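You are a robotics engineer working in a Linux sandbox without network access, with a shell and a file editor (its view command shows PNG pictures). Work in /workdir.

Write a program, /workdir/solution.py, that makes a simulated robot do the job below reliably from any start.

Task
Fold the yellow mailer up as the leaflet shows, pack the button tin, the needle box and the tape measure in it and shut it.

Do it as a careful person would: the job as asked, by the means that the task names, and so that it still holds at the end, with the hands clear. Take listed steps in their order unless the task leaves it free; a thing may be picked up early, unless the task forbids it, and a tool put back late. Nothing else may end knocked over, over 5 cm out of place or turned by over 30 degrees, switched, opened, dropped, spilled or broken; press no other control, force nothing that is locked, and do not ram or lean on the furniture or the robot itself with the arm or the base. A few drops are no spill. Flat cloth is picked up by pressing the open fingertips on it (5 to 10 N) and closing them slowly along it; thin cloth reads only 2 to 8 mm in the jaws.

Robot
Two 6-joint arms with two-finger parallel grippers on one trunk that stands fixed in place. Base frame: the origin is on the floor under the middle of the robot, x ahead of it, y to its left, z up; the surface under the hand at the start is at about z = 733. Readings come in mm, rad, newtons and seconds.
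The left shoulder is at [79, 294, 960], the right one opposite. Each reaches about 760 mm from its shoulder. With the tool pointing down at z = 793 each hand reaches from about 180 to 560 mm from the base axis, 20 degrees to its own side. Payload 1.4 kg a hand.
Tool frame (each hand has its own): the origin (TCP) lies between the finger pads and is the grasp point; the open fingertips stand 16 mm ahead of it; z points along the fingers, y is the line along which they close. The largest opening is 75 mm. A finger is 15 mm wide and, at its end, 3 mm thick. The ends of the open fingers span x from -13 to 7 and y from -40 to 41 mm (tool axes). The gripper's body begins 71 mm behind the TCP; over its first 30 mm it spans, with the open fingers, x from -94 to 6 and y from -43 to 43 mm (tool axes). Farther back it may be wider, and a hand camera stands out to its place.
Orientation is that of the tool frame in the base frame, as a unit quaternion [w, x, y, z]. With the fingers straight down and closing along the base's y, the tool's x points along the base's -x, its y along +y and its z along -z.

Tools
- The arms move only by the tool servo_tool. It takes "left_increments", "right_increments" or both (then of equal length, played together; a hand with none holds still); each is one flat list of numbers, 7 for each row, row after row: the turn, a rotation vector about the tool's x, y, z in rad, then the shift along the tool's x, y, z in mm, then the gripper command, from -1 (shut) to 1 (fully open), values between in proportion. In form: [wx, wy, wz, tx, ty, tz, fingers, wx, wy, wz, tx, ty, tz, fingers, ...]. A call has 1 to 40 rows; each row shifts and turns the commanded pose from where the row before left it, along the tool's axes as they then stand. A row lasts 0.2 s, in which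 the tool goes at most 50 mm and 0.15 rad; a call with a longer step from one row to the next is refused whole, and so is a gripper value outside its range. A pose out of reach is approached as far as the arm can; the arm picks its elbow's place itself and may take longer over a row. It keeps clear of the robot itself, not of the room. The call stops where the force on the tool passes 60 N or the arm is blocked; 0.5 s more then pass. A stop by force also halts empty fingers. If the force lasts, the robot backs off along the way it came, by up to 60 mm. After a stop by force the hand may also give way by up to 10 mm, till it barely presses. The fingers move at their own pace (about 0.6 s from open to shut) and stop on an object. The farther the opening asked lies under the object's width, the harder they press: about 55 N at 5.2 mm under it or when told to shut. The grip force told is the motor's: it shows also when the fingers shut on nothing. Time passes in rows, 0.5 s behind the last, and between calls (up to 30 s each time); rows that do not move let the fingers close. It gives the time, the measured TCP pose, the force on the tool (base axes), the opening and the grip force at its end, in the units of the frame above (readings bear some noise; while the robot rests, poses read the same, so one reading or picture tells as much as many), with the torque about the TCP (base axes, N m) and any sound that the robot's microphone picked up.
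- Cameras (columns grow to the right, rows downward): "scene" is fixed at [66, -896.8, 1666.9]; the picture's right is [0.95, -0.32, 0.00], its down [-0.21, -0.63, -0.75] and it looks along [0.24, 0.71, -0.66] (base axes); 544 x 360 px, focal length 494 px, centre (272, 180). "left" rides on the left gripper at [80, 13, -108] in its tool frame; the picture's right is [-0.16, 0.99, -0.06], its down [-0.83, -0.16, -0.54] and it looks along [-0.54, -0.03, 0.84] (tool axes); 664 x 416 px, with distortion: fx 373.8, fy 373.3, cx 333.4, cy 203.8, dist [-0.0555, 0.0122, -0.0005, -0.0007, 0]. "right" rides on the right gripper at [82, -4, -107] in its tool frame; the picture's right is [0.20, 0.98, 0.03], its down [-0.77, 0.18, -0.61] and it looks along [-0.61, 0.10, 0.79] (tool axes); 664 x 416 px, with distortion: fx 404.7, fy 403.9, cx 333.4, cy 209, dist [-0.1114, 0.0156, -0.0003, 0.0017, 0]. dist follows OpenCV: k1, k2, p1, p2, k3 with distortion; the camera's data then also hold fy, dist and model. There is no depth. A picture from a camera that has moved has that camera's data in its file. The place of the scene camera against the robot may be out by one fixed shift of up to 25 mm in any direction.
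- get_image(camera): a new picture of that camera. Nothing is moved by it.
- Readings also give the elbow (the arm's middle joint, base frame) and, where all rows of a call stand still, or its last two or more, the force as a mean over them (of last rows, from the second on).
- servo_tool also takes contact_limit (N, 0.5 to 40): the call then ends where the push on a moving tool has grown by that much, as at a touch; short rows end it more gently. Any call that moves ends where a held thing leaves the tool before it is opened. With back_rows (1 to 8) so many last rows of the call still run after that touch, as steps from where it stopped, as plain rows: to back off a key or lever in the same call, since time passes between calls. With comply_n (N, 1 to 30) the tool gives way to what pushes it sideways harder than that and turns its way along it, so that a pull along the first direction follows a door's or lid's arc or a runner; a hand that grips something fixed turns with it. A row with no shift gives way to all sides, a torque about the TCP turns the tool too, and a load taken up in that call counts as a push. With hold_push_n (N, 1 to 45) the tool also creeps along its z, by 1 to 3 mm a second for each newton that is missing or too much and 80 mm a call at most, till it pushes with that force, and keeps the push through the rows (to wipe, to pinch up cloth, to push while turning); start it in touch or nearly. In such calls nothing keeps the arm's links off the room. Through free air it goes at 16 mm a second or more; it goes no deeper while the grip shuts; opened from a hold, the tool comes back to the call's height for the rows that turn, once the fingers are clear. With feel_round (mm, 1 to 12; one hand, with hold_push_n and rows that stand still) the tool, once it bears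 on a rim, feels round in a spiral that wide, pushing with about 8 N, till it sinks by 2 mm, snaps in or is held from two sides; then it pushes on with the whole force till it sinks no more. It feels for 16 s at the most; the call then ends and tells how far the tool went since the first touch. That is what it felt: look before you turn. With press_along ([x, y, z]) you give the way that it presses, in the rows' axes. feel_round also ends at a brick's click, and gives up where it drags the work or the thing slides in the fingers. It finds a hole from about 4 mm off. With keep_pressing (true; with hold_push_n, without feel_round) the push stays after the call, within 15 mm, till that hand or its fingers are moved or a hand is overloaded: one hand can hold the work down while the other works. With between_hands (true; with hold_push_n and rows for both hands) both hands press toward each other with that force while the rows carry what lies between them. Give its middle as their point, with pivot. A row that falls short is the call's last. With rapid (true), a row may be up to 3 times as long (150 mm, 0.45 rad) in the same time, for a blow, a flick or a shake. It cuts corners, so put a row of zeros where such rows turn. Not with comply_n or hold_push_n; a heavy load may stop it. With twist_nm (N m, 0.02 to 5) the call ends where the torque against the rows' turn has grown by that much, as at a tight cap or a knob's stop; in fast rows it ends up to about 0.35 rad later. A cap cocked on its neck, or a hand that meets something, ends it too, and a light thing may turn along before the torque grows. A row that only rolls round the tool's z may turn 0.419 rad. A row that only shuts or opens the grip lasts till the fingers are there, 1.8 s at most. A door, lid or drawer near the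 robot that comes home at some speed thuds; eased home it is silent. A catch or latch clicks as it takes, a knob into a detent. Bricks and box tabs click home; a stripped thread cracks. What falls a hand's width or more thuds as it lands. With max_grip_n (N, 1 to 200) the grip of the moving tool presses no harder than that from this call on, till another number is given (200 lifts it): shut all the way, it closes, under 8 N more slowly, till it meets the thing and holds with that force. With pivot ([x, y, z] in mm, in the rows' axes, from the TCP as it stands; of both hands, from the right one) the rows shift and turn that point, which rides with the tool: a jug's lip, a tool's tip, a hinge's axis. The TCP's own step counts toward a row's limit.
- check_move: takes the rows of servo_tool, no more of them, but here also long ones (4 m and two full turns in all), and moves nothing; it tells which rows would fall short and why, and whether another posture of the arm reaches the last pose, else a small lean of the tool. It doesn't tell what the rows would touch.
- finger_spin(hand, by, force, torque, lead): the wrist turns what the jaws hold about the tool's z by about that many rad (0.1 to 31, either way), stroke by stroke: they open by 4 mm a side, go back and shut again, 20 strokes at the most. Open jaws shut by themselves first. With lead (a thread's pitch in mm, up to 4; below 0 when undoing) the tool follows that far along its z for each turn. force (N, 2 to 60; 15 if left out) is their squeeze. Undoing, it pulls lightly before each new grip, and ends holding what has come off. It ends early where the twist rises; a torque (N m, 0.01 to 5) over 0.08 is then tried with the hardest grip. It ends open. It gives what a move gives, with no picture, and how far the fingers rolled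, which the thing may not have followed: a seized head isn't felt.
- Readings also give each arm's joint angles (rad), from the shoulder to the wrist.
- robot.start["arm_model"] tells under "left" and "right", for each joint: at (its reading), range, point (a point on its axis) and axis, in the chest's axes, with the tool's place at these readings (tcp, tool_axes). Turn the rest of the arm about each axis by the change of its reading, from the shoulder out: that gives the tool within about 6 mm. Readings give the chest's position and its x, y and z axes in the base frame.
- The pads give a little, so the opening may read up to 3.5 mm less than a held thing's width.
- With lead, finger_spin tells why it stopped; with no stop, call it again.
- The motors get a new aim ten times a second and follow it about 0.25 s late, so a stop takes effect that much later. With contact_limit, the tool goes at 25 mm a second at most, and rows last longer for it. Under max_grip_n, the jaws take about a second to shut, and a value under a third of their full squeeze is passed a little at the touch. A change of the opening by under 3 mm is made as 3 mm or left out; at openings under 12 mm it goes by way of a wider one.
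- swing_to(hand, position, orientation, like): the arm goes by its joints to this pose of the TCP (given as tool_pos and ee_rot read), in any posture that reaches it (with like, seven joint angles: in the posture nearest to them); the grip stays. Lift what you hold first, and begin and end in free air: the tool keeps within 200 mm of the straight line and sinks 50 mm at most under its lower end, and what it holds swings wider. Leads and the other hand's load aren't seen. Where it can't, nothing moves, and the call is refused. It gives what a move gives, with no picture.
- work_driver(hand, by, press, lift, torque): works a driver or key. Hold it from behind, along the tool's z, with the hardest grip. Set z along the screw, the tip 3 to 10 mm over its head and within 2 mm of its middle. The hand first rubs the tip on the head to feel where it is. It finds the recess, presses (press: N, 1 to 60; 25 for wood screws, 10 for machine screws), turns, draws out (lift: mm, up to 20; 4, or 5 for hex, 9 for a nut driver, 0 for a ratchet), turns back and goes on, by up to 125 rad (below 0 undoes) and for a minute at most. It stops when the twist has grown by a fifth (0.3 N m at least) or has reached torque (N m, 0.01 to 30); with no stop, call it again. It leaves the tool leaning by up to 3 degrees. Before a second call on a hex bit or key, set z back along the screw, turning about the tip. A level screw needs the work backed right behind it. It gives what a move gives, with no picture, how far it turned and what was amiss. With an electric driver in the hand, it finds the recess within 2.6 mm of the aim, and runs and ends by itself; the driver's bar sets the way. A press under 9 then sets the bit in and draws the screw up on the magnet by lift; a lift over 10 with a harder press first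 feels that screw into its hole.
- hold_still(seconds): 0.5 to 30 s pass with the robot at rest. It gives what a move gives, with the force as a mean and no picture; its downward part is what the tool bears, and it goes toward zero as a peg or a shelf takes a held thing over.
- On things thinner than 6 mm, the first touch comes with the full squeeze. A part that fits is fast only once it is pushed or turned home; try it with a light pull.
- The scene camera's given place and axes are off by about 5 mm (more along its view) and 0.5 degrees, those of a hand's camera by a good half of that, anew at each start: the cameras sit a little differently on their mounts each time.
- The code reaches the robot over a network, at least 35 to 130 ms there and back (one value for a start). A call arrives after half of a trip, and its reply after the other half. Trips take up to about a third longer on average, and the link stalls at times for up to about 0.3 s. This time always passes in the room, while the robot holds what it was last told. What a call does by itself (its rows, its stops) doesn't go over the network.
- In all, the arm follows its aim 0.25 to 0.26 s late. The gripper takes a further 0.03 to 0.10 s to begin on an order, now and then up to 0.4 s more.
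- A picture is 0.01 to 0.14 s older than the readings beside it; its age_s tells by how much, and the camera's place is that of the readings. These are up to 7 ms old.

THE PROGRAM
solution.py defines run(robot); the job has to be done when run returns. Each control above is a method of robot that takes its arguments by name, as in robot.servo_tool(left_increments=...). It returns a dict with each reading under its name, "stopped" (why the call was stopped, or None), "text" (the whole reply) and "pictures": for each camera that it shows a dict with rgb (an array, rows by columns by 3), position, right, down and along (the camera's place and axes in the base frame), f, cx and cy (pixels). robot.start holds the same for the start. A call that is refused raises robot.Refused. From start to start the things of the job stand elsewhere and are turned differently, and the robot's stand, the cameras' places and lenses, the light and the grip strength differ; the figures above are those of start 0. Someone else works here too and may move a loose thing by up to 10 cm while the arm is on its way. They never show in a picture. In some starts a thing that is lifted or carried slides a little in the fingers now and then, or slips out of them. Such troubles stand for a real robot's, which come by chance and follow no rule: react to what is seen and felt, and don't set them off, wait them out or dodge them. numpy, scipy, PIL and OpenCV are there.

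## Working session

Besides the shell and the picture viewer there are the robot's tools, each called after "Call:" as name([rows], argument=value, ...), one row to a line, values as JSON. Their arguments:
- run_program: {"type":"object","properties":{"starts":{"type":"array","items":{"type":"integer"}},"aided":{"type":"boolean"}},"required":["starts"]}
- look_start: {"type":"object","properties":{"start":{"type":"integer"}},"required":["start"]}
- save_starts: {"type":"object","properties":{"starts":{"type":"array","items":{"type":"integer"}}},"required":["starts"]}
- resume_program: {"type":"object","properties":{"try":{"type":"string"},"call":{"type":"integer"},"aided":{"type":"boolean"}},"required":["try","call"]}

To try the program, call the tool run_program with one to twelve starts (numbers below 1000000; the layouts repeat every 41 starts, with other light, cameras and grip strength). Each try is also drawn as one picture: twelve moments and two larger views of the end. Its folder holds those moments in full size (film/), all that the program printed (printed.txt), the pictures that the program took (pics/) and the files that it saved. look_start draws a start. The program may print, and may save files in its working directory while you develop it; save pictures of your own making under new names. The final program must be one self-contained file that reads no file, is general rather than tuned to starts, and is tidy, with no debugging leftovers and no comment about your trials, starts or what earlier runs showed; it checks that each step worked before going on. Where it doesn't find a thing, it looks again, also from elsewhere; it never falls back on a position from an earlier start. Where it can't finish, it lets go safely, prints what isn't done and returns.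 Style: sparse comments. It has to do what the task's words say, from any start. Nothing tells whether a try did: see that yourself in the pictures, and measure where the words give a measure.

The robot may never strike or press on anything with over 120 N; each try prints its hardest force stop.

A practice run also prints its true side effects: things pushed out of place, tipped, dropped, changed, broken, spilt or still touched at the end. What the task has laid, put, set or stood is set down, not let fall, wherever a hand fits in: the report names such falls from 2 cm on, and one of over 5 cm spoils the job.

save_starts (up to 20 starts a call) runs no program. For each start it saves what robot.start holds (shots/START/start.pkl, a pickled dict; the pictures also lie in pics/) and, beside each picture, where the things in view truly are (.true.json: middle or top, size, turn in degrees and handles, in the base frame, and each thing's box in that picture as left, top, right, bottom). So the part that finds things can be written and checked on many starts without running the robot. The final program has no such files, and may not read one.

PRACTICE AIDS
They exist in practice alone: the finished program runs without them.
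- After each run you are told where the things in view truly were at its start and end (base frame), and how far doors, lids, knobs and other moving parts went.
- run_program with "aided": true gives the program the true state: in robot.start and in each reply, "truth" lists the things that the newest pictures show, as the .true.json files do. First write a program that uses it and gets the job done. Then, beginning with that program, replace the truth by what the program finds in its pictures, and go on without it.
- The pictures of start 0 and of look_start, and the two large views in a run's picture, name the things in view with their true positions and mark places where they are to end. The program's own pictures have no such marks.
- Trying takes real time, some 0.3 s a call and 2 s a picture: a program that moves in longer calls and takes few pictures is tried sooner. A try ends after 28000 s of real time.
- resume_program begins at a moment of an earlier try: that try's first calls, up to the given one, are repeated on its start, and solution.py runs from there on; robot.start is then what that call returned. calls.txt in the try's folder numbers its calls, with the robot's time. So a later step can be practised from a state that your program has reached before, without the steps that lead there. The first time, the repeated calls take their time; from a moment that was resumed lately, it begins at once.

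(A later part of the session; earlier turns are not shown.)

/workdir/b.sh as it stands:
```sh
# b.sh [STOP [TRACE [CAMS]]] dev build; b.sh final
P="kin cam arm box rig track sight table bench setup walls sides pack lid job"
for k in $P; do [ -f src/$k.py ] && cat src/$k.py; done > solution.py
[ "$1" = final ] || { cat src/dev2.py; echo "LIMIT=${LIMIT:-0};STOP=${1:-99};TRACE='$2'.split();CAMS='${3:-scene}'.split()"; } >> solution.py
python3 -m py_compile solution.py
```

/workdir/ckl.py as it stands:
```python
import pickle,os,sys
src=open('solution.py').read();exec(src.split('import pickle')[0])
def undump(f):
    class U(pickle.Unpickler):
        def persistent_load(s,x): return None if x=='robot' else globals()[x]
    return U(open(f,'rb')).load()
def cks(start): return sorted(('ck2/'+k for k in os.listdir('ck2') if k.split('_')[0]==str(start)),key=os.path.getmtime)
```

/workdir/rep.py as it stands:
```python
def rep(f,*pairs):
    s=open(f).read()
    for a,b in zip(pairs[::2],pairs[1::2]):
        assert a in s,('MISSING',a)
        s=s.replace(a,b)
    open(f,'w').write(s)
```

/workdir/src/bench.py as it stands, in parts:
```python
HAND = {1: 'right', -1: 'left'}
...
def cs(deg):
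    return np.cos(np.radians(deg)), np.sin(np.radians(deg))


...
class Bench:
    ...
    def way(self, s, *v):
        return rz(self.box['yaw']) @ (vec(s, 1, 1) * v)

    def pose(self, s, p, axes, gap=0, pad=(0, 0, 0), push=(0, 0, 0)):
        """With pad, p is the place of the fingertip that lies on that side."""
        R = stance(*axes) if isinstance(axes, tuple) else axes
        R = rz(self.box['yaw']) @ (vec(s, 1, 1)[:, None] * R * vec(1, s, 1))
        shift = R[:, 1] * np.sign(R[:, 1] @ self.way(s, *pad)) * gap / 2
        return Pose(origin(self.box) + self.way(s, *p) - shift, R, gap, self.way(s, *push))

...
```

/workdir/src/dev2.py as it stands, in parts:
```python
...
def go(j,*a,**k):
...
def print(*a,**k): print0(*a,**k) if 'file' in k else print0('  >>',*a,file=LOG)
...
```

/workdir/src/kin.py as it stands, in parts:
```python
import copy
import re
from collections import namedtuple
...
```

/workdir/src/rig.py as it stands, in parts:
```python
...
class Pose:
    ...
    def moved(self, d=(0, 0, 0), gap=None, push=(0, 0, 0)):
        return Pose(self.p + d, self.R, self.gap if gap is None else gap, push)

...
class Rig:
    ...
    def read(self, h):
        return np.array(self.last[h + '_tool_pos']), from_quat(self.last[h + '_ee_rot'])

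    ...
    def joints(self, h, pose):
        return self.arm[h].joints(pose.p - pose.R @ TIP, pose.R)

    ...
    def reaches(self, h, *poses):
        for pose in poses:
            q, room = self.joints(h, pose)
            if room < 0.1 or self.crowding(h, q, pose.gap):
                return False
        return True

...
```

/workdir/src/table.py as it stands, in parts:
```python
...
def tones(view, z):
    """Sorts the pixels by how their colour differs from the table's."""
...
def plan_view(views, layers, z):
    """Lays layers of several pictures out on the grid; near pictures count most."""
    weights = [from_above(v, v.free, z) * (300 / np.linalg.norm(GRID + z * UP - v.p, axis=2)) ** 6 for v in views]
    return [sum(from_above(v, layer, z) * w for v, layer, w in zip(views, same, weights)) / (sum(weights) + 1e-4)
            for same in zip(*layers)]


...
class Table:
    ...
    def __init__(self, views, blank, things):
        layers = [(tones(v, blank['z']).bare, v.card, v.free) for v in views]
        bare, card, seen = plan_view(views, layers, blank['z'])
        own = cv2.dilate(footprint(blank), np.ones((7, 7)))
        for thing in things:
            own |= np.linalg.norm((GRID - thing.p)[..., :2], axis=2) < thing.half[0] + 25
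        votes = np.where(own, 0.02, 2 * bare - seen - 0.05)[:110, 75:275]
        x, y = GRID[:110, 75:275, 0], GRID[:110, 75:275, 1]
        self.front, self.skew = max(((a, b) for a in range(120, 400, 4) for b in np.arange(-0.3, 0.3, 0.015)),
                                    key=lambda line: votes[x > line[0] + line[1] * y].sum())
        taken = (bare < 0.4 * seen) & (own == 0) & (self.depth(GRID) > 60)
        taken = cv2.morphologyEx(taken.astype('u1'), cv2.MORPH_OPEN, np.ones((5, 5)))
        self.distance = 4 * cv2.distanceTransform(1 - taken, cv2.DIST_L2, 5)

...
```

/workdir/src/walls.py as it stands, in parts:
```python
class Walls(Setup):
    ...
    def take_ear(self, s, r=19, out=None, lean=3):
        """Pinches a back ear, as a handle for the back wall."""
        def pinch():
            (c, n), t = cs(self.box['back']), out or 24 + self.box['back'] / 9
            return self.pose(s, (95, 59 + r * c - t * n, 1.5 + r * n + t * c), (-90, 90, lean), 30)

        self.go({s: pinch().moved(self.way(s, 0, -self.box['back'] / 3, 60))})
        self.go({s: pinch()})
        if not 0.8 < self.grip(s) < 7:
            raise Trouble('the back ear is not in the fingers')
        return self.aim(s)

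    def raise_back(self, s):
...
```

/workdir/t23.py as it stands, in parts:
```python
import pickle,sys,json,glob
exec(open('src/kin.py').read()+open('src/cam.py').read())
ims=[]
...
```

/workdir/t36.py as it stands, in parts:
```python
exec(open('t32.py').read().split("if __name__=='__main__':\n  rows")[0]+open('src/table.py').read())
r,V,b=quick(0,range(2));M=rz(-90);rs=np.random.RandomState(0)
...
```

```bash
cd /workdir && cat > t1.py <<'E'
exec(open('ckl.py').read())
for st in (87,97,53,100,106,48,16,57):
    f=[k for k in cks(st)]
    j=undump(f[-9])[0]
    print(st,f[-9])
    s=-1
    for X in (395,405,418):
      for back in (30,35):
        j.box.update(x=X,y=0,yaw=-90,back=back)
        out=[]
        for lean in (-9,-6,-3,0,3):
            (c,n),t,r=cs(back),27,25
            p=j.pose(s,(95,59+r*c-t*n,1.5+r*n+t*c),(-90,90,lean),30)
            a=p.moved(j.way(s,0,-back/3,60))
            out.append('%d:%.2f/%.2f'%(lean,j.rig.joints('left',p)[1],j.rig.joints('left',a)[1]))
        print('  ',X,back,*out)
E
python3 t1.py | head -60
```

```text
87 ck2/87_383.1_111.2_788.8_309.8_-163.9_892.0_916.7.pkl
   395 30 -9:-0.04/-0.17 -6:0.12/0.04 -3:0.24/0.16 0:0.36/0.27 3:0.48/0.37
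   395 35 -9:0.02/-0.08 -6:0.15/0.07 -3:0.27/0.19 0:0.38/0.29 3:0.50/0.38
   405 30 -9:-0.27/-0.27 -6:0.03/-0.07 -3:0.15/0.10 0:0.26/0.22 3:0.39/0.33
   405 35 -9:-0.17/-0.21 -6:0.06/-0.01 -3:0.17/0.13 0:0.29/0.24 3:0.41/0.34
   418 30 -9:-0.75/-0.74 -6:-0.29/-0.30 -3:0.03/-0.04 0:0.15/0.13 3:0.27/0.24
   418 35 -9:-0.64/-0.57 -6:-0.18/-0.17 -3:0.06/0.02 0:0.17/0.17 3:0.30/0.29
97 ck2/97_383.5_109.8_796.3_317.1_-155.1_899.0_885.3.pkl
   395 30 -9:0.01/-0.12 -6:0.13/0.06 -3:0.24/0.19 0:0.36/0.29 3:0.48/0.39
   395 35 -9:0.04/-0.05 -6:0.15/0.10 -3:0.27/0.21 0:0.39/0.31 3:0.50/0.40
   405 30 -9:-0.25/-0.26 -6:0.04/-0.04 -3:0.15/0.12 0:0.27/0.24 3:0.39/0.35
   405 35 -9:-0.14/-0.19 -6:0.06/0.01 -3:0.18/0.15 0:0.30/0.26 3:0.41/0.36
   418 30 -9:-0.73/-0.73 -6:-0.27/-0.30 -3:0.04/-0.01 0:0.15/0.13 3:0.27/0.24
   418 35 -9:-0.62/-0.56 -6:-0.15/-0.15 -3:0.06/0.05 0:0.18/0.17 3:0.30/0.29
53 ck2/53_384.7_84.9_807.1_321.7_-154.8_899.1_873.2.pkl
   395 30 -9:0.01/-0.07 -6:0.12/0.10 -3:0.24/0.21 0:0.35/0.32 3:0.47/0.43
   395 35 -9:0.03/0.04 -6:0.15/0.14 -3:0.26/0.25 0:0.38/0.36 3:0.50/0.48
   405 30 -9:-0.28/-0.31 -6:0.03/0.01 -3:0.14/0.12 0:0.26/0.23 3:0.38/0.35
   405 35 -9:-0.16/-0.14 -6:0.06/0.05 -3:0.17/0.16 0:0.29/0.27 3:0.41/0.39
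   418 30 -9:-0.76/-0.78 -6:-0.30/-0.35 -3:0.02/0.01 0:0.14/0.12 3:0.26/0.23
   418 35 -9:-0.64/-0.61 -6:-0.19/-0.18 -3:0.05/0.05 0:0.17/0.16 3:0.29/0.27
100 ck2/100_388.0_95.3_804.2_318.4_-164.8_896.7_909.7.pkl
   395 30 -9:0.03/-0.06 -6:0.14/0.11 -3:0.25/0.23 0:0.37/0.34 3:0.49/0.43
   395 35 -9:0.06/0.01 -6:0.17/0.14 -3:0.28/0.26 0:0.40/0.35 3:0.51/0.45
   405 30 -9:-0.20/-0.22 -6:0.05/0.02 -3:0.16/0.14 0:0.28/0.25 3:0.40/0.37
   405 35 -9:-0.09/-0.15 -6:0.08/0.07 -3:0.19/0.18 0:0.31/0.29 3:0.43/0.41
   418 30 -9:-0.68/-0.69 -6:-0.22/-0.26 -3:0.05/0.03 0:0.16/0.14 3:0.28/0.25
   418 35 -9:-0.57/-0.52 -6:-0.10/-0.10 -3:0.08/0.07 0:0.19/0.18 3:0.31/0.29
106 ck2/106_380.1_81.3_794.9_309.5_-177.9_885.2_714.6.pkl
   395 30 -9:0.05/0.01 -6:0.16/0.15 -3:0.27/0.25 0:0.38/0.36 3:0.50/0.47
   395 35 -9:0.07/0.06 -6:0.18/0.19 -3:0.30/0.29 0:0.41/0.39 3:0.53/0.48
   405 30 -9:-0.14/-0.14 -6:0.07/0.06 -3:0.18/0.17 0:0.30/0.27 3:0.41/0.39
   405 35 -9:-0.04/-0.12 -6:0.09/0.10 -3:0.21/0.21 0:0.32/0.32 3:0.44/0.43
   418 30 -9:-0.62/-0.61 -6:-0.16/-0.17 -3:0.07/0.05 0:0.18/0.16 3:0.30/0.27
   418 35 -9:-0.51/-0.44 -6:-0.05/-0.08 -3:0.09/0.09 0:0.21/0.20 3:0.32/0.31
48 ck2/48_390.0_93.6_800.9_326.4_-168.2_893.5_884.3.pkl
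   395 30 -9:0.05/0.02 -6:0.16/0.15 -3:0.28/0.26 0:0.39/0.37 3:0.51/0.48
   395 35 -9:0.08/0.07 -6:0.19/0.19 -3:0.31/0.30 0:0.42/0.40 3:0.54/0.49
   405 30 -9:-0.14/-0.16 -6:0.07/0.06 -3:0.19/0.17 0:0.30/0.28 3:0.42/0.39
   405 35 -9:-0.03/-0.11 -6:0.10/0.10 -3:0.22/0.21 0:0.33/0.32 3:0.45/0.43
   418 30 -9:-0.62/-0.62 -6:-0.16/-0.19 -3:0.07/0.05 0:0.19/0.17 3:0.31/0.28
   418 35 -9:-0.51/-0.46 -6:-0.04/-0.07 -3:0.10/0.10 0:0.22/0.21 3:0.33/0.32
16 ck2/16_398.5_96.5_798.0_331.5_-160.0_890.9_835.4.pkl
   395 30 -9:0.00/-0.14 -6:0.11/0.10 -3:0.23/0.21 0:0.35/0.32 3:0.46/0.43
   395 35 -9:0.03/-0.02 -6:0.14/0.14 -3:0.26/0.25 0:0.37/0.36 3:0.49/0.45
   405 30 -9:-0.29/-0.29 -6:0.02/-0.02 -3:0.14/0.12 0:0.26/0.23 3:0.37/0.35
   405 35 -9:-0.18/-0.15 -6:0.05/0.05 -3:0.17/0.16 0:0.28/0.27 3:0.40/0.39
   418 30 -9:-0.77/-0.76 -6:-0.30/-0.33 -3:0.02/0.01 0:0.14/0.12 3:0.26/0.23
   418 35 -9:-0.66/-0.59 -6:-0.19/-0.17 -3:0.05/0.05 0:0.17/0.16 3:0.29/0.27
57 ck2/57_395.8_93.4_799.2_333.0_-167.9_892.1_832.1.pkl
   395 30 -9:0.00/-0.14 -6:0.11/0.10 -3:0.23/0.21 0:0.35/0.32 3:0.47/0.43
   395 35 -9:0.03/-0.02 -6:0.14/0.14 -3:0.26/0.25 0:0.37/0.36 3:0.49/0.45
   405 30 -9:-0.29/-0.29 -6:0.02/-0.02 -3:0.14/0.12 0:0.26/0.23 3:0.38/0.35
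   405 35 -9:-0.18/-0.15 -6:0.05/0.05 -3:0.17/0.16 0:0.28/0.27 3:0.40/0.39
   418 30 -9:-0.77/-0.76 -6:-0.30/-0.33 -3:0.02/0.01 0:0.14/0.12 3:0.26/0.23
   418 35 -9:-0.65/-0.59 -6:-0.19/-0.17 -3:0.05/0.05 0:0.17/0.16 3:0.29/0.27
```

```bash
cd /workdir && python3 - <<'E'
from rep import rep
rep('src/walls.py','''        def pinch():
            (c, n), t = cs(self.box['back']), out or 24 + self.box['back'] / 9
            return self.pose(s, (95, 59 + r * c - t * n, 1.5 + r * n + t * c), (-90, 90, lean), 30)

        self.go({s: pinch().moved(self.way(s, 0, -self.box['back'] / 3, 60))})
        self.go({s: pinch()})
''','''        (c, n), t = cs(self.box['back']), out or 24 + self.box['back'] / 9
        for tilt in np.linspace(lean, max(lean, 3), 13):
            pinch = self.pose(s, (95, 59 + r * c - t * n, 1.5 + r * n + t * c), (-90, 90, tilt), 30)
            above = pinch.moved(self.way(s, 0, -self.box['back'] / 3, 60))
            if self.rig.reaches(HAND[s], above, pinch):
                break
        self.go({s: above})
        self.go({s: pinch})
''')
E
grep -n "advance" src/walls.py; LIMIT=1500 sh b.sh 99 grips; python3 dry.py 397; for d in runs/136_start*; do echo -n "$d: "; grep " prop_back " $d/log.txt | sed -E 's/.*: //; s/err\([^)]*\)//; s/P\(.*//' | tr '\n' '|' | cut -c1-400; echo; done
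```

```text
69:                self.advance(345)
84:    def advance(self, x):
102:            self.advance(max(WORK + 30, self.table.front + 110))
<crease_back_ear> <crease_back_ear> <raise_back> <start_front> <raise_front> look_round {'cc': 34}; look_round {'cc': 29}; <sweep_front_ear> <sweep_front_ear> <fold_side> <fold_side> end ; 
runs/136_start100: b=~42 box(395,7,-91) |b=88~88 LbE=89 box(395,5,-90)  l e(5,2,3) |

runs/136_start106: f=88 b=~35 box(403,2,-89) |b=86~86 box(401,5,-87)  l e(-1,-4,-4) |b=88~88 box(401,5,-87)  l e(-2,-3,-4) |

runs/136_start16: f=87 b=~34 box(407,5,-89) |b=87~88 box(407,8,-87)  l e(-1,1,-3) |

runs/136_start27: 
runs/136_start48: b=~35 box(403,5,-90) |b=88~88 box(405,6,-88)  l e(2,1,0) |

runs/136_start53: f=88 b=~34 RfE=85 box(408,2,-89) |f=88 b=~34 box(408,1,-89) |b=84~85 LbE=94 box(393,13,-93)  l e(-2,-14,-16) |b=85~86 box(390,13,-93)  tilt1 l e(-3,-15,-15) |b=85~88 box(391,15,-93)  tilt4 l e(-3,-15,-10) |

runs/136_start57: f=87 b=~35 RfE=85 box(401,5,-89) |b=88~88 box(402,4,-88)  l e(2,0,0) |

runs/136_start83: f=87 b=~34 box(397,7,-89) |b=87~87 box(398,5,-87)  l e(4,-4,-2) |

runs/136_start87: f=86 b=~32 box(402,2,-90) |f=86 b=~33 box(400,2,-90) |f=86 b=~34 box(397,2,-89) |b=89~88 box(394,3,-87)  l e(-1,6,0) |

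runs/136_start90: f=88 b=~34 box(399,6,-89) |b=88~89 box(399,3,-88)  l e(3,2,2) |b=87~88 box(399,3,-88)  l e(2,4,2) |

runs/136_start93: f=86 b=~37 box(400,10,-88) |b=87~87 box(401,12,-87)  l e(2,1,1) |b=88~88 box(401,11,-87)  l e(1,1,0) |

runs/136_start97: f=87 b=~33 box(405,5,-89) |f=87 b=~33 box(401,6,-89) |f=87 b=~33 box(396,6,-88) |b=88~88 LbE=88 box(395,6,-86)  l e(1,2,1) |
```

```bash
cd /workdir && for s in 106 83; do echo "=== $s"; sed -n '/CK 17 /,$p' runs/136_start$s/log.txt | grep -v "^     c " | cut -c1-190; done; echo; grep -B12 -A12 "slipped out" runs/136_start53/log.txt | cut -c1-170; cat src/dev2.py | head -150
```

```text
=== 106
CK 17 crease_tuck 1 call 768
 776 1228s look_round 1839 0.85: lid=-1~-3 tuck=59~60 box(406,-1,-86) err(1,1,0)
 823 1281s tuck_in 191 0.93: b=91 lid=75~75 tuck=59~60 LW=88 box(408,-4,-88) err(0,-3,0) r e(0,5,1) P(0,0,-3) g66
 834 1297s look_round 1644 0.78: lid=44~42 tuck=59~62 box(401,-5,-89) err(2,0,0)
 873 1340s tuck_in 187 0.91: lid=77~78 tuck=100~103 box(396,-5,-86) err(0,-2,-1) r e(5,4,-2) P(0,0,-3) g66
 886 1364s look_round 1700 0.79: lid=91~87 tuck=88~87 box(395,-4,-86) err(0,-1,0)
 890 1371s lid_is_down 402 0.82: lid=91~89 tuck=88~75 box(394,-2,-86) err(-1,1,1)
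 895 1378s shut: box(394,-2,-86) err(-1,1,1)
CK 18 shut 1 call 895
real 2111s
=== 83
CK 17 crease_tuck 1 call 873
 881 1321s look_round 1784 0.79: lid=~-2 tuck=59~60 box(395,-1,-92) err(2,0,0) r e(5,4,4) P(0,0,0) g74 l e(-6,0,3) P(0,0,0) g75
 928 1368s tuck_in 212 0.85: b=91 lid=74~75 tuck=61~62 box(396,1,-91) err(0,1,0) r e(1,4,3) P(0,0,-3) g66
 939 1382s look_round 1798 0.83: lid=43~41 tuck=61~64 box(390,-3,-91) err(2,0,0)
 978 1423s tuck_in 192 0.85: lid=76~78 tuck=100~93 box(384,-4,-90) err(0,-4,0) r e(6,3,-2) P(0,0,-3) g66
 991 1447s look_round 1833 0.78: lid=92~87 tuck=88~87 box(381,-1,-91) err(2,0,0)
 995 1454s lid_is_down 488 0.80: lid=92~88 tuck=88~77 box(380,0,-91) err(1,1,0)
1000 1460s shut: box(380,0,-91) err(1,1,0)
CK 18 shut 1 call 1000
real 2276s

CK 0 survey call 50
  54   needle box (324,364,734) seen (328,369,734,3) true(325,368,741,-175,0)
  58   needle box (328,369,734) seen (327,368,733,7) true(325,368,741,-175,0)
     c 78 93.2 l 3 g-0.09 200 open 34.3 gf 3.9 (348,375,752) F (0,0,0)
     c 79 94.3 l 3 g-0.09  open 34.3 gf 3.7 (351,376,790) F (2,0,-2)
     c 80 95.7 l 4 g-0.09  open 34.3 gf 3.0 (425,393,789) F (-5,-1,1)
     c 81 96.7 l 2 g-0.09  open 34.3 gf 3.8 (421,392,759) F (3,1,-1)
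     c 83 98.7 l 3 g-0.09  open 34.0 gf 1.8 (421,392,751) F (0,-1,2)
  ! 83 ['stopped in row 3 (left hand): the held thing left the tool; the commanded pose is now the measured one']
  90   needle box (398,385,734) seen (400,384,734,16) true(398,385,741,-165,0)
  95   tape measure (476,288,734) seen (481,290,734,-3) true(483,292,740,138,0)
  99   tape measure (481,290,734) seen (480,290,733,10) true(483,292,740,138,0)
  >> tape measure: it has slipped out
 115   tape measure (479,290,734) seen (477,292,734,0) true(477,291,740,133,0)
 120   tape measure (477,292,734) seen (475,292,734,6) true(477,291,740,133,0)
 124   tape measure (475,292,734) seen (474,290,733,11) true(477,291,740,133,0)
 143   tape measure (395,482,734) seen (399,482,734,6) true(398,486,740,164,0)
 148   button tin (432,-220,734) seen (436,-222,734,10) true(437,-223,742,86,0)
 152   button tin (436,-222,734) seen (436,-222,736,16) true(437,-223,742,86,0)
 170   button tin (396,-384,734) seen (397,-385,734,10) true(393,-387,742,61,0)
      resync right (0,1,0) (0,0,0)
      resync left (-1,0,0) (0,0,0)
 179  219s look_round 591 0.90: box(475,88,-204) err(-1,0,-1)
 190  240s look_round 688 0.91: box(397,47,-126) err(0,0,0)
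 201  257s look_round 723 0.91: box(401,2,-92) err(1,0,-1)


import pickle,os,sys,io,traceback,time
np.set_printoptions(precision=1,suppress=True,linewidth=200)
NAME={k:'yellow mailer '+{'front':'front wall','back':'back wall','tuck':'tuck flap'}.get(k,k.replace('outer','outer wall').replace('inner','inner wall').replace('top','wall top').replace('wing','lid wing')) for k in CREASES}
SHORT=lambda k:''.join({'left':'L','right':'R','front':'f','back':'b','ear':'E','outer':'o','inner':'i','top':'t','wing':'W'}.get(w,w) for w in k.split())
I=lambda v:'('+','.join('%d'%round(x) for x in v)+')'
JOB=[]
LOG=open('log.txt','w',1)
def log(*a): print(*a,file=LOG)
class Spy:
    def __init__(s,robot): s.r=robot;s.n=0;s.left=LIMIT;s.start=robot.start;s.Refused=robot.Refused;s.T={};s.told={};s.off=None;s.t=0
    def __getattr__(s,k):
        def f(**kw):
            s.left-=1;assert s.left!=0,'LIMIT'
            s.n+=1;r=getattr(s.r,k)(**kw);s.t=r.get('t',s.t)
            if k=='servo_tool' and ('calls' in TRACE or 'grips' in TRACE and (34 in JOB[0].rig.carried.values() and len(kw.get('left_increments',kw.get('right_increments')))>7 or sys._getframe(3).f_code.co_name=='grip_lightly' and max(r['left_grasp_force'],r['right_grasp_force'])>.29)):
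                for h in HANDS:
                    if h+'_increments' in kw:
                        w=np.reshape(kw[h+'_increments'],(-1,7));log('     c',s.n,'%.1f'%s.t,h[0],len(w),'g%.2f'%w[-1,6],kw.get('max_grip_n',''),'open',r[h+'_opening'],'gf',r[h+'_grasp_force'],I(r[h+'_tool_pos']),'F',I(r[h+'_force']))
            if k=='get_image' and 'heard' in r['text']: log('  ! heard in picture',s.n,r['text'].count('click'))
            if k=='get_image': s.T.update({t['name']:dict(t,n=s.n) for t in r.get('truth') or []})
            else:
                notes=[l for l in r['text'].split('\n') if l and 'stops so far' not in l and not l.startswith(('left_','right_','left joints','right joints','chest','t:','truth'))]
                if notes: log('  !',s.n,str(notes)[:250])
            return r
        return f
def dump(o,f):
    class P(pickle.Pickler):
        def persistent_id(s,x): return 'robot' if isinstance(x,Spy) else x.__name__ if isinstance(x,type) and globals().get(x.__name__) is x else None
    with open(f,'wb') as h: P(h).dump(o)
def undump(f,spy):
    class U(pickle.Unpickler):
        def persistent_load(s,x): return spy if x=='robot' else globals()[x]
    return U(open(f,'rb')).load()
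def tell(j,tag,est=()):
    spy=j.rig.robot;T=spy.T;m=T.get('yellow mailer');o=[]
    for k in CREASES:
        a=T.get(NAME[k],{}).get('now')
        if k in est: o.append('%s=%s~%.0f'%(SHORT(k),'' if a is None or T[NAME[k]].get('n',0)<spy.n-2 else '%.0f'%a,j.box[k]));spy.told[k]=a or 0
        elif a is not None and abs(a-spy.told.get(k,0))>1.9: o.append('%s=%.0f'%(SHORT(k),a));spy.told[k]=a
    for h in HANDS:
        P=[T.get(NAME[h+k],{}) for k in ROLL]
        if all(p.get('n',0)>=spy.n-3 for p in P[1:]) and P[1]['now']+P[2]['now']>150 and tag[0]==' ':
            a=np.radians(np.cumsum([P[0]['now'] if P[0].get('n',0)>=spy.n-3 else 90,P[1]['now'],P[2]['now']]));o.append('%s[%.1f %.1f %.1f]tab%.1f'%(h[0],np.degrees(a[0]),P[1]['now'],P[2]['now'],98.3+np.cos(a)@(55,6.8,56)))
    b=vec(*(j.box[k] for k in PLACE));tag[0]==' ' or o.append('box'+I(b))
    if m:
        e=b-(*m['centre'][:2],m['yaw']);e[2]=wrap(e[2])
        if tag in('survey','study'): spy.off=e
        tag[0]==' ' and o.append('T'+I([*m['centre'],m['yaw']]));o.append('err'+I(e-(0 if spy.off is None else spy.off))+(' tilt%d'%m['tilt'] if m['tilt'] else ''))
    for s,h in HAND.items():
        e=(j.at(s).p-j.aim(s).p)@rz(j.box['yaw'])
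        if np.linalg.norm(e)>7 or j.aim(s).push.any(): o.append('%s e%s P%s g%.0f'%(h[0],I(e),I(j.aim(s).push@rz(j.box['yaw'])),j.at(s).gap)+(' F'+I(j.rig.last[h+'_force']@rz(j.box['yaw'])) if j.aim(s).push[2]<-22 else ''))
    log('%4d %4ds %s:'%(spy.n,spy.t,tag),*o)
def peek(j,tag,*cams):
    if j.rig.robot.T:
        for c in cams or('scene',): j.rig.robot.get_image(camera=c)
        tell(j,tag)
look0,go0,sighted0,bear0=Bench.look,Bench.go,Setup.sighted,Rig.bear
def look(j,sides,ranges={},earlier=[],**k):
    tag=sys._getframe(1).f_code.co_name;before=dict(j.box);views0=j.views;got=list(earlier)
    j.views=lambda *s:got.extend(views0(*s)) or got[-len(s):]
    try: fit=look0(j,sides,ranges,earlier,**k);tag+=' %d %.2f'%(fit.met,fit.share);return fit
    except Trouble: tag+=' FAILED';raise
    finally:
        del j.views;tell(j,tag,ranges)
        dump(dict(before=before,after=dict(j.box),ranges=ranges,T=j.rig.robot.T,off=j.rig.robot.off,tints=j.sight.tints,views=[dict(n=v.n,hand=v.hand,p=v.p,R=v.R,f=v.f,c=v.c,dist=v.dist,free=np.packbits(v.free>0)) for v in got]),'look%04d.pkl'%j.rig.robot.n)
def go(j,*a,**k):
    f=sys._getframe(1)
    if '+'+f.f_code.co_name in TRACE:
        ways={s:[w] if isinstance(w,Pose) else list(w) for s,w in a[0].items()}
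        for i in range(max(map(len,ways.values()))):
            go0(j,{s:w[min(i,len(w)-1)] for s,w in ways.items()},*a[1:],**k);peek(j,'  %s+%d.%d'%(f.f_code.co_name,f.f_lineno-f.f_code.co_firstlineno,i),*CAMS)
        return
    go0(j,*a,**k)
    if f.f_code.co_name in TRACE: peek(j,'  %s+%d'%(f.f_code.co_name,f.f_lineno-f.f_code.co_firstlineno),*CAMS)
grip0=Bench.grip
def grip(j,*a,**k):
    r=grip0(j,*a,**k)
    if '+'+sys._getframe(1).f_code.co_name in TRACE: peek(j,'  grip %.1f'%r,*CAMS)
    return r
Bench.grip=grip
def sighted(j,thing,*a):
    r=sighted0(j,thing,*a);t=j.rig.robot.T.get(thing.name);log('%4d  '%j.rig.robot.n,thing.name,I(thing.p),'seen',r and I([*r.p,r.yaw]),t and 'true'+I([*(t['centre']+j.rig.robot.off*(1,1,0)),t['yaw'],t['tilt']]))
    v=a[0][0];im=v.rgb[:,:,::-1].copy();U=lambda X:np.round(v.project(np.array(X))[0]).astype('i4');o=(r or thing).outline();P=j.rig.at(v.hand)
    for z in(0,thing.height): cv2.polylines(im,[U(o+z*UP)],True,(0,255,0) if r else (0,0,255))
    for y in(-.5,.5): cv2.polylines(im,[U([P.p+P.R@(x,y*P.gap,z) for x,z in((6,-30),(6,0),(-6,0),(-31,-30))])],False,(0,255,255))
    cv2.imwrite('s%04d.png'%j.rig.robot.n,im);return r
def bear(g,*a,**k):
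    r=bear0(g,*a,**k);log('      bear %.1f'%r);return r
Bench.look,Bench.go,Setup.sighted,Rig.bear=look,go,sighted,bear
view0=Sight.view
def view(t,h):
    v=view0(t,h);v.n=t.rig.robot.n;return v
Sight.view=view
play0=Rig.go
def rgo(g,ways,*a,**k):
    play0(g,ways,*a,**k)
    if '+'+sys._getframe(1).f_code.co_name in TRACE: peek(JOB[0],'    '+sys._getframe(1).f_code.co_name,*CAMS)
    if sys._getframe(1).f_code.co_name in TRACE:
        x=''
        if g.robot.T and sys._getframe(1).f_code.co_name=='follow':
            g.nf=getattr(g,'nf',0)+1
            if g.nf%2: return
            h=list(ways)[0];g.robot.get_image(camera='scene');b=JOB[0].box;A=[g.robot.T[NAME[k]]['now'] for k in('lid','tuck')];p,R=spot('tuck',vec(0,228.7,0),*A);m=g.robot.T['yellow mailer']
            x='L%.0f T%.0f r'%tuple(A)+I((((g.at(h).p-g.at(h).R[:,1]*np.sign(g.at(h).R[0,1])*g.at(h).gap/2-origin(b))@rz(b['yaw'])-p)@R)[1:])+I([*m['centre'][:2],m['yaw'],m['tilt']])
        log('   ',g.robot.n,*['e'+I((g.at(h).p-g.aim[h].p)@rz(-90))+'P'+I(g.aim[h].push@rz(-90)) for h in ways],x)
Rig.go=rgo
print0=print
def print(*a,**k): print0(*a,**k) if 'file' in k else print0('  >>',*a,file=LOG)
def run(robot):
    spy=Spy(robot);start=os.getcwd().split('start')[-1].split('_')[0];done=0;t0=time.time()
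    key=lambda r:np.r_[r['left_tool_pos'],r['right_tool_pos'],r['t']]
    if robot.start['t']>0:
        f=min(('/workdir/ck2/'+k for k in os.listdir('/workdir/ck2') if k.split('_')[0]==start),key=lambda k:abs(np.array(k[:-4].split('_')[1:],float)-key(robot.start)).sum())
        j,done,d=undump(f,spy);spy.__dict__.update(d);j.rig.__dict__.setdefault('adrift',set());j.rig.__dict__.setdefault('chest',166);j.posts=BESIDE_LID if done>15 else OVER_TRAY;log('resumed',f,key(robot.start))
    else: j=Job(spy)
    JOB.append(j)
    try:
        for i,(_,step,*args) in enumerate(j.steps()):
            if i<done: continue
            name=step.__name__;assert j.perform(step,*args)
            spy.T and spy.get_image(camera='scene');j.rig.wait(.5);tell(j,name);log('CK',i,name,*args,'call',spy.n);os.makedirs('/workdir/ck2',exist_ok=True)
            dump((j,i+1,{k:spy.__dict__[k] for k in('n','T','told','off')}),'/workdir/ck2/%s_%s.pkl'%(start,'_'.join('%.1f'%x for x in key(j.rig.last))))
            if i==STOP or done-i-1==STOP: break
    except (Exception,SystemExit) as e: log('LIMIT' if str(e)=='LIMIT' else 'FAILED' if isinstance(e,AssertionError) else traceback.format_exc()[-700:]);peek(j,'end','left','right','scene')
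    log('real %ds'%(time.time()-t0))
sync0=Rig.resync
def resync(g,h):
    a=g.sent[h];sync0(g,h);log('      resync',h,I(g.sent[h][0]-a[0]),I(np.degrees(turn_of(a[1].T@g.sent[h][1]))))
Rig.resync=resync
perform0=Job.perform
def perform(j,step,*a):
    def loud(*a):
        try: step(*a)
        except Trouble: raise
        except Exception as e:
            if str(e)=='LIMIT': raise SystemExit('LIMIT')
            log(traceback.format_exc()[-500:]);raise
    return perform0(j,loud,*a)
Job.perform=perform
```

```bash
cd /workdir && sh b.sh final && wc solution.py && python3 - <<'E'
import ast,re,collections
src=open('solution.py').read();t=ast.parse(src)
words=collections.Counter(re.findall(r'[A-Za-z_]\w*',re.sub(r'""".*?"""','',src,flags=re.S)))
for n in ast.walk(t):
    if isinstance(n,(ast.FunctionDef,ast.ClassDef)) and words[n.name]<2: print('unused def',n.name)
    if isinstance(n,ast.FunctionDef):
        loads={x.id for x in ast.walk(n) if isinstance(x,ast.Name) and isinstance(x.ctx,ast.Load)}
        stores={x.id for x in ast.walk(n) if isinstance(x,ast.Name) and isinstance(x.ctx,ast.Store)}|{a.arg for a in n.args.args}
        u=stores-loads-{'_'}
        if u: print('unused in',n.name,u)
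for n in t.body:
    if isinstance(n,ast.Assign):
        for x in ast.walk(n.targets[0]):
            if isinstance(x,ast.Name) and words[x.id]<2: print('unused const',x.id)
attrs=collections.Counter(x.attr for x in ast.walk(t) if isinstance(x,ast.Attribute) and isinstance(x.ctx,ast.Load))
print('attrs never read',{x.attr for x in ast.walk(t) if isinstance(x,ast.Attribute) and isinstance(x.ctx,ast.Store) and not attrs[x.attr]})
print('long',[(i+1,len(l)) for i,l in enumerate(src.split('\n')) if len(l)>124])
E
grep -n "#" solution.py; grep -n "print(\|open(\|truth" solution.py; python3 -m pyflakes solution.py 2>&1 | head
```

```text
 2015 12679 97824 solution.py
unused def run
unused def rays
unused in __init__ {'card'}
unused in match {'self'}
unused in in_the_way {'self'}
unused in grasp_at {'self'}
attrs never read set()
long []
149:# Expected size of an arm's reading errors: joint zeros, gains and sags (deg), link lengths,
150:# base shift and lean, tool shift, camera shift and lean.
335:        # The command leads each joint by its friction.
384:            # A stop also takes the push off the hand that holds the work.
974:            # The first touch reads high, as it also shifts the thing.
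1073:# Inside corners of the blank's outline: where a fingertip is set down, and where it is then aimed.
1169:            # Friction wedges a fingertip against the table where it is pushed ahead of its arm.
1194:                # A fingertip that twists far in the narrow notch by a wing jams there.
1325:            # The touch tells the table's height here, and with it a close picture places the thing exactly.
1401:            # A leaning hand has the thing only by its edges, so it just turns it on the spot.
1543:            # A wall that leans out lifts its ears, and the side walls then don't close over them.
1629:            # Leaning any farther would put the hand's camera on the table.
1655:            # Tipping the whole blank a little lifts the flat wall's edge over the fingertip.
1744:                # The tabs click a little before they are right home. Silent ones stand beside their slots.
1768:# Where each thing is set down in the tray, and how far it is then slid toward the middle.
1783:            # The hand leans away from the upright lid, which would catch the wrist.
1964:            # A tuck that is bent farther than it must be loses its spring.
657:def footprint(state):
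670:        stamp = footprint({**box, 'x': 300, 'y': -400, 'yaw': yaw})[:151, :151].astype('f4')
875:        own = cv2.dilate(footprint(blank), np.ones((7, 7)))
1138:        print('the close pictures of the blank disagree; going by the first survey')
1354:            print('%s: %s' % (name, why))
2004:                print('trouble:', why)
2014:            return print('not done:', ', '.join(name for name, *_ in steps[i:]))
2015:    print('the mailer is folded, packed and shut')
python3.13: No module named pyflakes
```

```bash
cd /workdir && python3 - <<'E'
from rep import rep
s=open('src/cam.py').read();i=s.index('\n    def rays');open('rays_old.txt','w').write(s[i:]);open('src/cam.py','w').write(s[:i])
rep('src/table.py','''        layers = [(tones(v, blank['z']).bare, v.card, v.free) for v in views]
        bare, card, seen = plan_view(views, layers, blank['z'])
''','''        bare, seen = plan_view(views, [(tones(v, blank['z']).bare, v.free) for v in views], blank['z'])
''')
rep('src/kin.py','import copy\n','''"""Folds the yellow mailer, packs the button tin, the needle box and the tape measure in it, and shuts it."""
import copy
''')
E
sh b.sh final && tail -c 600 src/cam.py && mkdir -p keep && cp solution.py keep/final1.py && cp -r src keep/src1
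```

```text
X):
        """Pixels of points in the camera's axes, and whether they lie in the picture."""
        z = np.maximum(X[..., 2], 1.0)
        x, y = X[..., 0] / z, X[..., 1] / z
        k1, k2, p1, p2, k3 = self.dist
        r2 = np.minimum(x * x + y * y, 2.0)
        k = 1 + r2 * (k1 + r2 * (k2 + r2 * k3))
        uv = np.stack([x * k + 2 * p1 * x * y + p2 * (r2 + 2 * x * x),
                       y * k + p1 * (r2 + 2 * y * y) + 2 * p2 * x * y], -1) * self.f + self.c
        seen = (X[..., 2] > 20) & (r2 < 2) & (uv > 2).all(-1) & (uv < vec(self.w, self.h) - 3).all(-1)
        return uv, seen
```

Call:
run_program(starts=[44,47,50,51,54,58,60,62,68,71,73,78], aided=false)

```text
start 44: the program ran to its end; ended at 1367 s after 871 calls; force stops 0; side effects: none; picture: runs/137_start44/film.png
truly, at the start (base frame, mm): yellow mailer middle [318.0, -76.0, 722.0], turned -117.0 degrees; button tin middle [369.0, -339.0, 733.0], turned -159.0 degrees; yellow mailer inside top [322.0, -78.0, 724.0], turned -117.0 degrees; needle box middle [561.0, 268.0, 731.0], turned -28.0 degrees; tape measure middle [339.0, 230.0, 730.0], turned -120.0 degrees; yellow mailer right back ear middle [338.0, -223.0, 722.0], turned to 0.0 degrees (shut 90.0, open 0.0); yellow mailer back wall middle [395.0, -116.0, 722.0], turned to -0.0 degrees (shut 90.0, open 0.0); yellow mailer right outer wall middle [260.0, -188.0, 722.0], turned to -0.0 degrees (shut 90.0, open 0.0); yellow mailer right lid wing middle [422.0, -251.0, 722.0], turned to 0.0 degrees (shut 90.0, open 0.0); yellow mailer right wall top middle [246.0, -216.0, 722.0], turned to 0.0 degrees (shut 90.0, open 0.0); yellow mailer lid middle [470.0, -155.0, 722.0], turned to -0.0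 degrees (shut 90.0, open 0.0); yellow mailer right inner wall middle [232.0, -243.0, 722.0], turned to 0.0 degrees (shut 90.0, open 0.0); yellow mailer right front ear middle [187.0, -145.0, 722.0], turned to -0.0 degrees (shut 90.0, open 0.0); yellow mailer left front ear middle [298.0, 70.0, 722.0], turned to -0.0 degrees (shut 90.0, open 0.0); yellow mailer front wall middle [241.0, -37.0, 722.0], turned to 0.0 degrees (shut 90.0, open 0.0); yellow mailer tuck flap middle [543.0, -193.0, 722.0], turned to -0.0 degrees (shut 90.0, open 0.0)
truly, at the end (base frame, mm): yellow mailer middle [396.0, 0.0, 722.0], turned -84.0 degrees; yellow mailer left wall top middle [387.0, 94.0, 778.0], turned to 81.0 degrees (shut 90.0, open 0.0); yellow mailer right wall top middle [406.0, -95.0, 777.0], turned to 92.4 degrees (shut 90.0, open 0.0); yellow mailer left outer wall middle [387.0, 98.0, 750.0], turned to 89.6 degrees (shut 90.0, open 0.0); yellow mailer left inner wall middle [387.0, 91.0, 751.0], turned to 98.2 degrees (shut 90.0, open 0.0); yellow mailer right outer wall middle [406.0, -98.0, 750.0], turned to 89.5 degrees (shut 90.0, open 0.0); yellow mailer right lid wing middle [405.0, -87.0, 755.0], turned to 88.9 degrees (shut 90.0, open 0.0); yellow mailer right inner wall middle [405.0, -91.0, 750.0], turned to 86.8 degrees (shut 90.0, open 0.0); yellow mailer lid middle [397.0, 0.0, 775.0], turned to 91.3 degrees (shut 90.0, open 0.0); yellow mailer front wall middle [337.0, -6.0, 749.0], turned to 89.3 degrees (shut 90.0, open 0.0); yellow mailer tuck flap middle [340.0, -6.0, 748.0], turned to 88.2 degrees (shut 90.0, open 0.0); yellow mailer back wall middle [455.0, 5.0, 750.0], turned to 91.0 degrees (shut 90.0, open 0.0)
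truly, parts that move: yellow mailer right back ear turns from 90 (shut) to 0 (open) degrees: 0 at the start, 0 to 151.6 on the way, 89.5 at the end; yellow mailer back wall turns from 90 (shut) to 0 (open) degrees: -0 at the start, -0 to 91.4 on the way, 91 at the end; yellow mailer right outer wall turns from 90 (shut) to 0 (open) degrees: -0 at the start, -0 to 90.6 on the way, 89.5 at the end; yellow mailer right lid wing turns from 90 (shut) to 0 (open) degrees: 0 at the start, 0 to 150.8 on the way, 88.9 at the end; yellow mailer right wall top turns from 90 (shut) to 0 (open) degrees: 0 at the start, 0 to 99.3 on the way, 92.4 at the end; yellow mailer lid turns from 90 (shut) to 0 (open) degrees: -0 at the start, -2.4 to 91.3 on the way, 91.3 at the end; yellow mailer right inner wall turns from 90 (shut) to 0 (open) degrees: 0 at the start, 0 to 109.5 on the way, 86.8 at the end; yellow mailer right front ear turns from 90 (shut) to 0 (open) degrees: -0 at the start, -27.9 to 154.4 on the way, 89.5 at the end
the mailer is folded, packed and shut

start 47: the program ran to its end; ended at 1455 s after 932 calls; force stops 0; side effects: none; picture: runs/137_start47/film.png
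truly, at the start (base frame, mm): yellow mailer middle [454.0, -165.0, 724.0], turned -90.0 degrees; button tin middle [509.0, 110.0, 734.0], turned -124.0 degrees; yellow mailer inside top [458.0, -165.0, 726.0], turned -90.0 degrees; needle box middle [326.0, 190.0, 732.0], turned -86.0 degrees; tape measure middle [598.0, -379.0, 733.0], turned -142.0 degrees; yellow mailer right front ear middle [368.0, -286.0, 724.0], turned to -0.0 degrees (shut 90.0, open 0.0); yellow mailer front wall middle [368.0, -165.0, 724.0], turned to 0.0 degrees (shut 90.0, open 0.0); yellow mailer right outer wall middle [453.0, -291.0, 724.0], turned to -0.0 degrees (shut 90.0, open 0.0); yellow mailer right wall top middle [453.0, -322.0, 724.0], turned to 0.0 degrees (shut 90.0, open 0.0); yellow mailer right inner wall middle [453.0, -353.0, 724.0], turned to 0.0 degrees (shut 90.0, open 0.0); yellow mailer left front ear middle [370.0, -44.0, 724.0], turned to -0.0 degrees (shut 90.0, open 0.0); yellow mailer right back ear middle [539.0, -287.0, 724.0], turned to 0.0 degrees (shut 90.0, open 0.0); yellow mailer back wall middle [541.0, -166.0, 724.0], turned to -0.0 degrees (shut 90.0, open 0.0); yellow mailer left outer wall middle [455.0, -39.0, 724.0], turned to -0.0 degrees (shut 90.0, open 0.0); yellow mailer left inner wall middle [455.0, 22.0, 724.0], turned to 0.0 degrees (shut 90.0, open 0.0); yellow mailer left wall top middle [455.0, -9.0, 724.0], turned to 0.0 degrees (shut 90.0, open 0.0)
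truly, at the end (base frame, mm): yellow mailer middle [400.0, 4.0, 724.0], turned -85.0 degrees; yellow mailer left wall top middle [392.0, 99.0, 779.0], turned to 92.7 degrees (shut 90.0, open 0.0); yellow mailer right wall top middle [408.0, -91.0, 779.0], turned to 92.7 degrees (shut 90.0, open 0.0); yellow mailer left outer wall middle [392.0, 102.0, 752.0], turned to 89.5 degrees (shut 90.0, open 0.0); yellow mailer right outer wall middle [408.0, -94.0, 752.0], turned to 89.5 degrees (shut 90.0, open 0.0); yellow mailer right lid wing middle [407.0, -83.0, 757.0], turned to 88.9 degrees (shut 90.0, open 0.0); yellow mailer left lid wing middle [392.0, 91.0, 757.0], turned to 88.9 degrees (shut 90.0, open 0.0); yellow mailer right inner wall middle [407.0, -87.0, 752.0], turned to 86.6 degrees (shut 90.0, open 0.0); yellow mailer left inner wall middle [392.0, 95.0, 752.0], turned to 86.5 degrees (shut 90.0, open 0.0); yellow mailer lid middle [400.0, 4.0, 777.0], turned to 91.1 degrees (shut 90.0, open 0.0); yellow mailer front wall middle [341.0, -1.0, 752.0], turned to 89.2 degrees (shut 90.0, open 0.0); yellow mailer back wall middle [458.0, 9.0, 752.0], turned to 91.2 degrees (shut 90.0, open 0.0)
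truly, parts that move: yellow mailer right front ear turns from 90 (shut) to 0 (open) degrees: -0 at the start, -27.7 to 160 on the way, 89.5 at the end; yellow mailer front wall turns from 90 (shut) to 0 (open) degrees: 0 at the start, 0 to 146.1 on the way, 89.2 at the end; yellow mailer right outer wall turns from 90 (shut) to 0 (open) degrees: -0 at the start, -0 to 90.6 on the way, 89.5 at the end; yellow mailer right wall top turns from 90 (shut) to 0 (open) degrees: 0 at the start, 0 to 99.4 on the way, 92.7 at the end; yellow mailer right inner wall turns from 90 (shut) to 0 (open) degrees: 0 at the start, 0 to 109.8 on the way, 86.6 at the end; yellow mailer left front ear turns from 90 (shut) to 0 (open) degrees: -0 at the start, -27.7 to 159.7 on the way, 89.5 at the end; yellow mailer right back ear turns from 90 (shut) to 0 (open) degrees: 0 at the start, 0 to 151.1 on the way, 89.5 at the end; yellow mailer back wall turns from 90 (shut) to 0 (open) degrees: -0 at the start, -0 to 91.4 on the way, 91.2 at the end
the mailer is folded, packed and shut

start 50: the program ran to its end; ended at 1366 s after 870 calls; force stops 0; side effects: none; picture: runs/137_start50/film.png
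truly, at the start (base frame, mm): yellow mailer middle [390.0, -36.0, 725.0], turned -81.0 degrees; button tin middle [422.0, 281.0, 736.0], turned -75.0 degrees; yellow mailer inside top [394.0, -35.0, 726.0], turned -81.0 degrees; needle box middle [299.0, 303.0, 733.0], turned -35.0 degrees; tape measure middle [499.0, -330.0, 734.0], turned -57.0 degrees; yellow mailer right front ear middle [325.0, -168.0, 725.0], turned to -0.0 degrees (shut 90.0, open 0.0); yellow mailer front wall middle [305.0, -49.0, 725.0], turned to 0.0 degrees (shut 90.0, open 0.0); yellow mailer left inner wall middle [361.0, 149.0, 725.0], turned to 0.0 degrees (shut 90.0, open 0.0); yellow mailer left wall top middle [366.0, 119.0, 725.0], turned to 0.0 degrees (shut 90.0, open 0.0); yellow mailer right outer wall middle [410.0, -160.0, 725.0], turned to -0.0 degrees (shut 90.0, open 0.0); yellow mailer right wall top middle [415.0, -191.0, 725.0], turned to 0.0 degrees (shut 90.0, open 0.0); yellow mailer left outer wall middle [370.0, 89.0, 725.0], turned to -0.0 degrees (shut 90.0, open 0.0); yellow mailer right inner wall middle [419.0, -220.0, 725.0], turned to 0.0 degrees (shut 90.0, open 0.0); yellow mailer left back ear middle [455.0, 97.0, 725.0], turned to 0.0 degrees (shut 90.0, open 0.0); yellow mailer left front ear middle [287.0, 71.0, 725.0], turned to -0.0 degrees (shut 90.0, open 0.0); yellow mailer right back ear middle [493.0, -142.0, 725.0], turned to 0.0 degrees (shut 90.0, open 0.0)
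truly, at the end (base frame, mm): yellow mailer middle [410.0, -4.0, 725.0], turned -85.0 degrees; yellow mailer left wall top middle [401.0, 91.0, 780.0], turned to 92.6 degrees (shut 90.0, open 0.0); yellow mailer right wall top middle [419.0, -98.0, 780.0], turned to 92.7 degrees (shut 90.0, open 0.0); yellow mailer left outer wall middle [400.0, 95.0, 753.0], turned to 89.5 degrees (shut 90.0, open 0.0); yellow mailer left lid wing middle [401.0, 83.0, 758.0], turned to 88.9 degrees (shut 90.0, open 0.0); yellow mailer left inner wall middle [401.0, 87.0, 753.0], turned to 86.7 degrees (shut 90.0, open 0.0); yellow mailer right outer wall middle [419.0, -102.0, 753.0], turned to 89.5 degrees (shut 90.0, open 0.0); yellow mailer right lid wing middle [418.0, -91.0, 758.0], turned to 88.9 degrees (shut 90.0, open 0.0); yellow mailer right inner wall middle [418.0, -95.0, 753.0], turned to 86.5 degrees (shut 90.0, open 0.0); yellow mailer lid middle [410.0, -3.0, 778.0], turned to 91.5 degrees (shut 90.0, open 0.0); yellow mailer front wall middle [351.0, -9.0, 752.0], turned to 89.4 degrees (shut 90.0, open 0.0); yellow mailer tuck flap middle [354.0, -9.0, 751.0], turned to 88.0 degrees (shut 90.0, open 0.0); yellow mailer back wall middle [468.0, 2.0, 753.0], turned to 90.8 degrees (shut 90.0, open 0.0)
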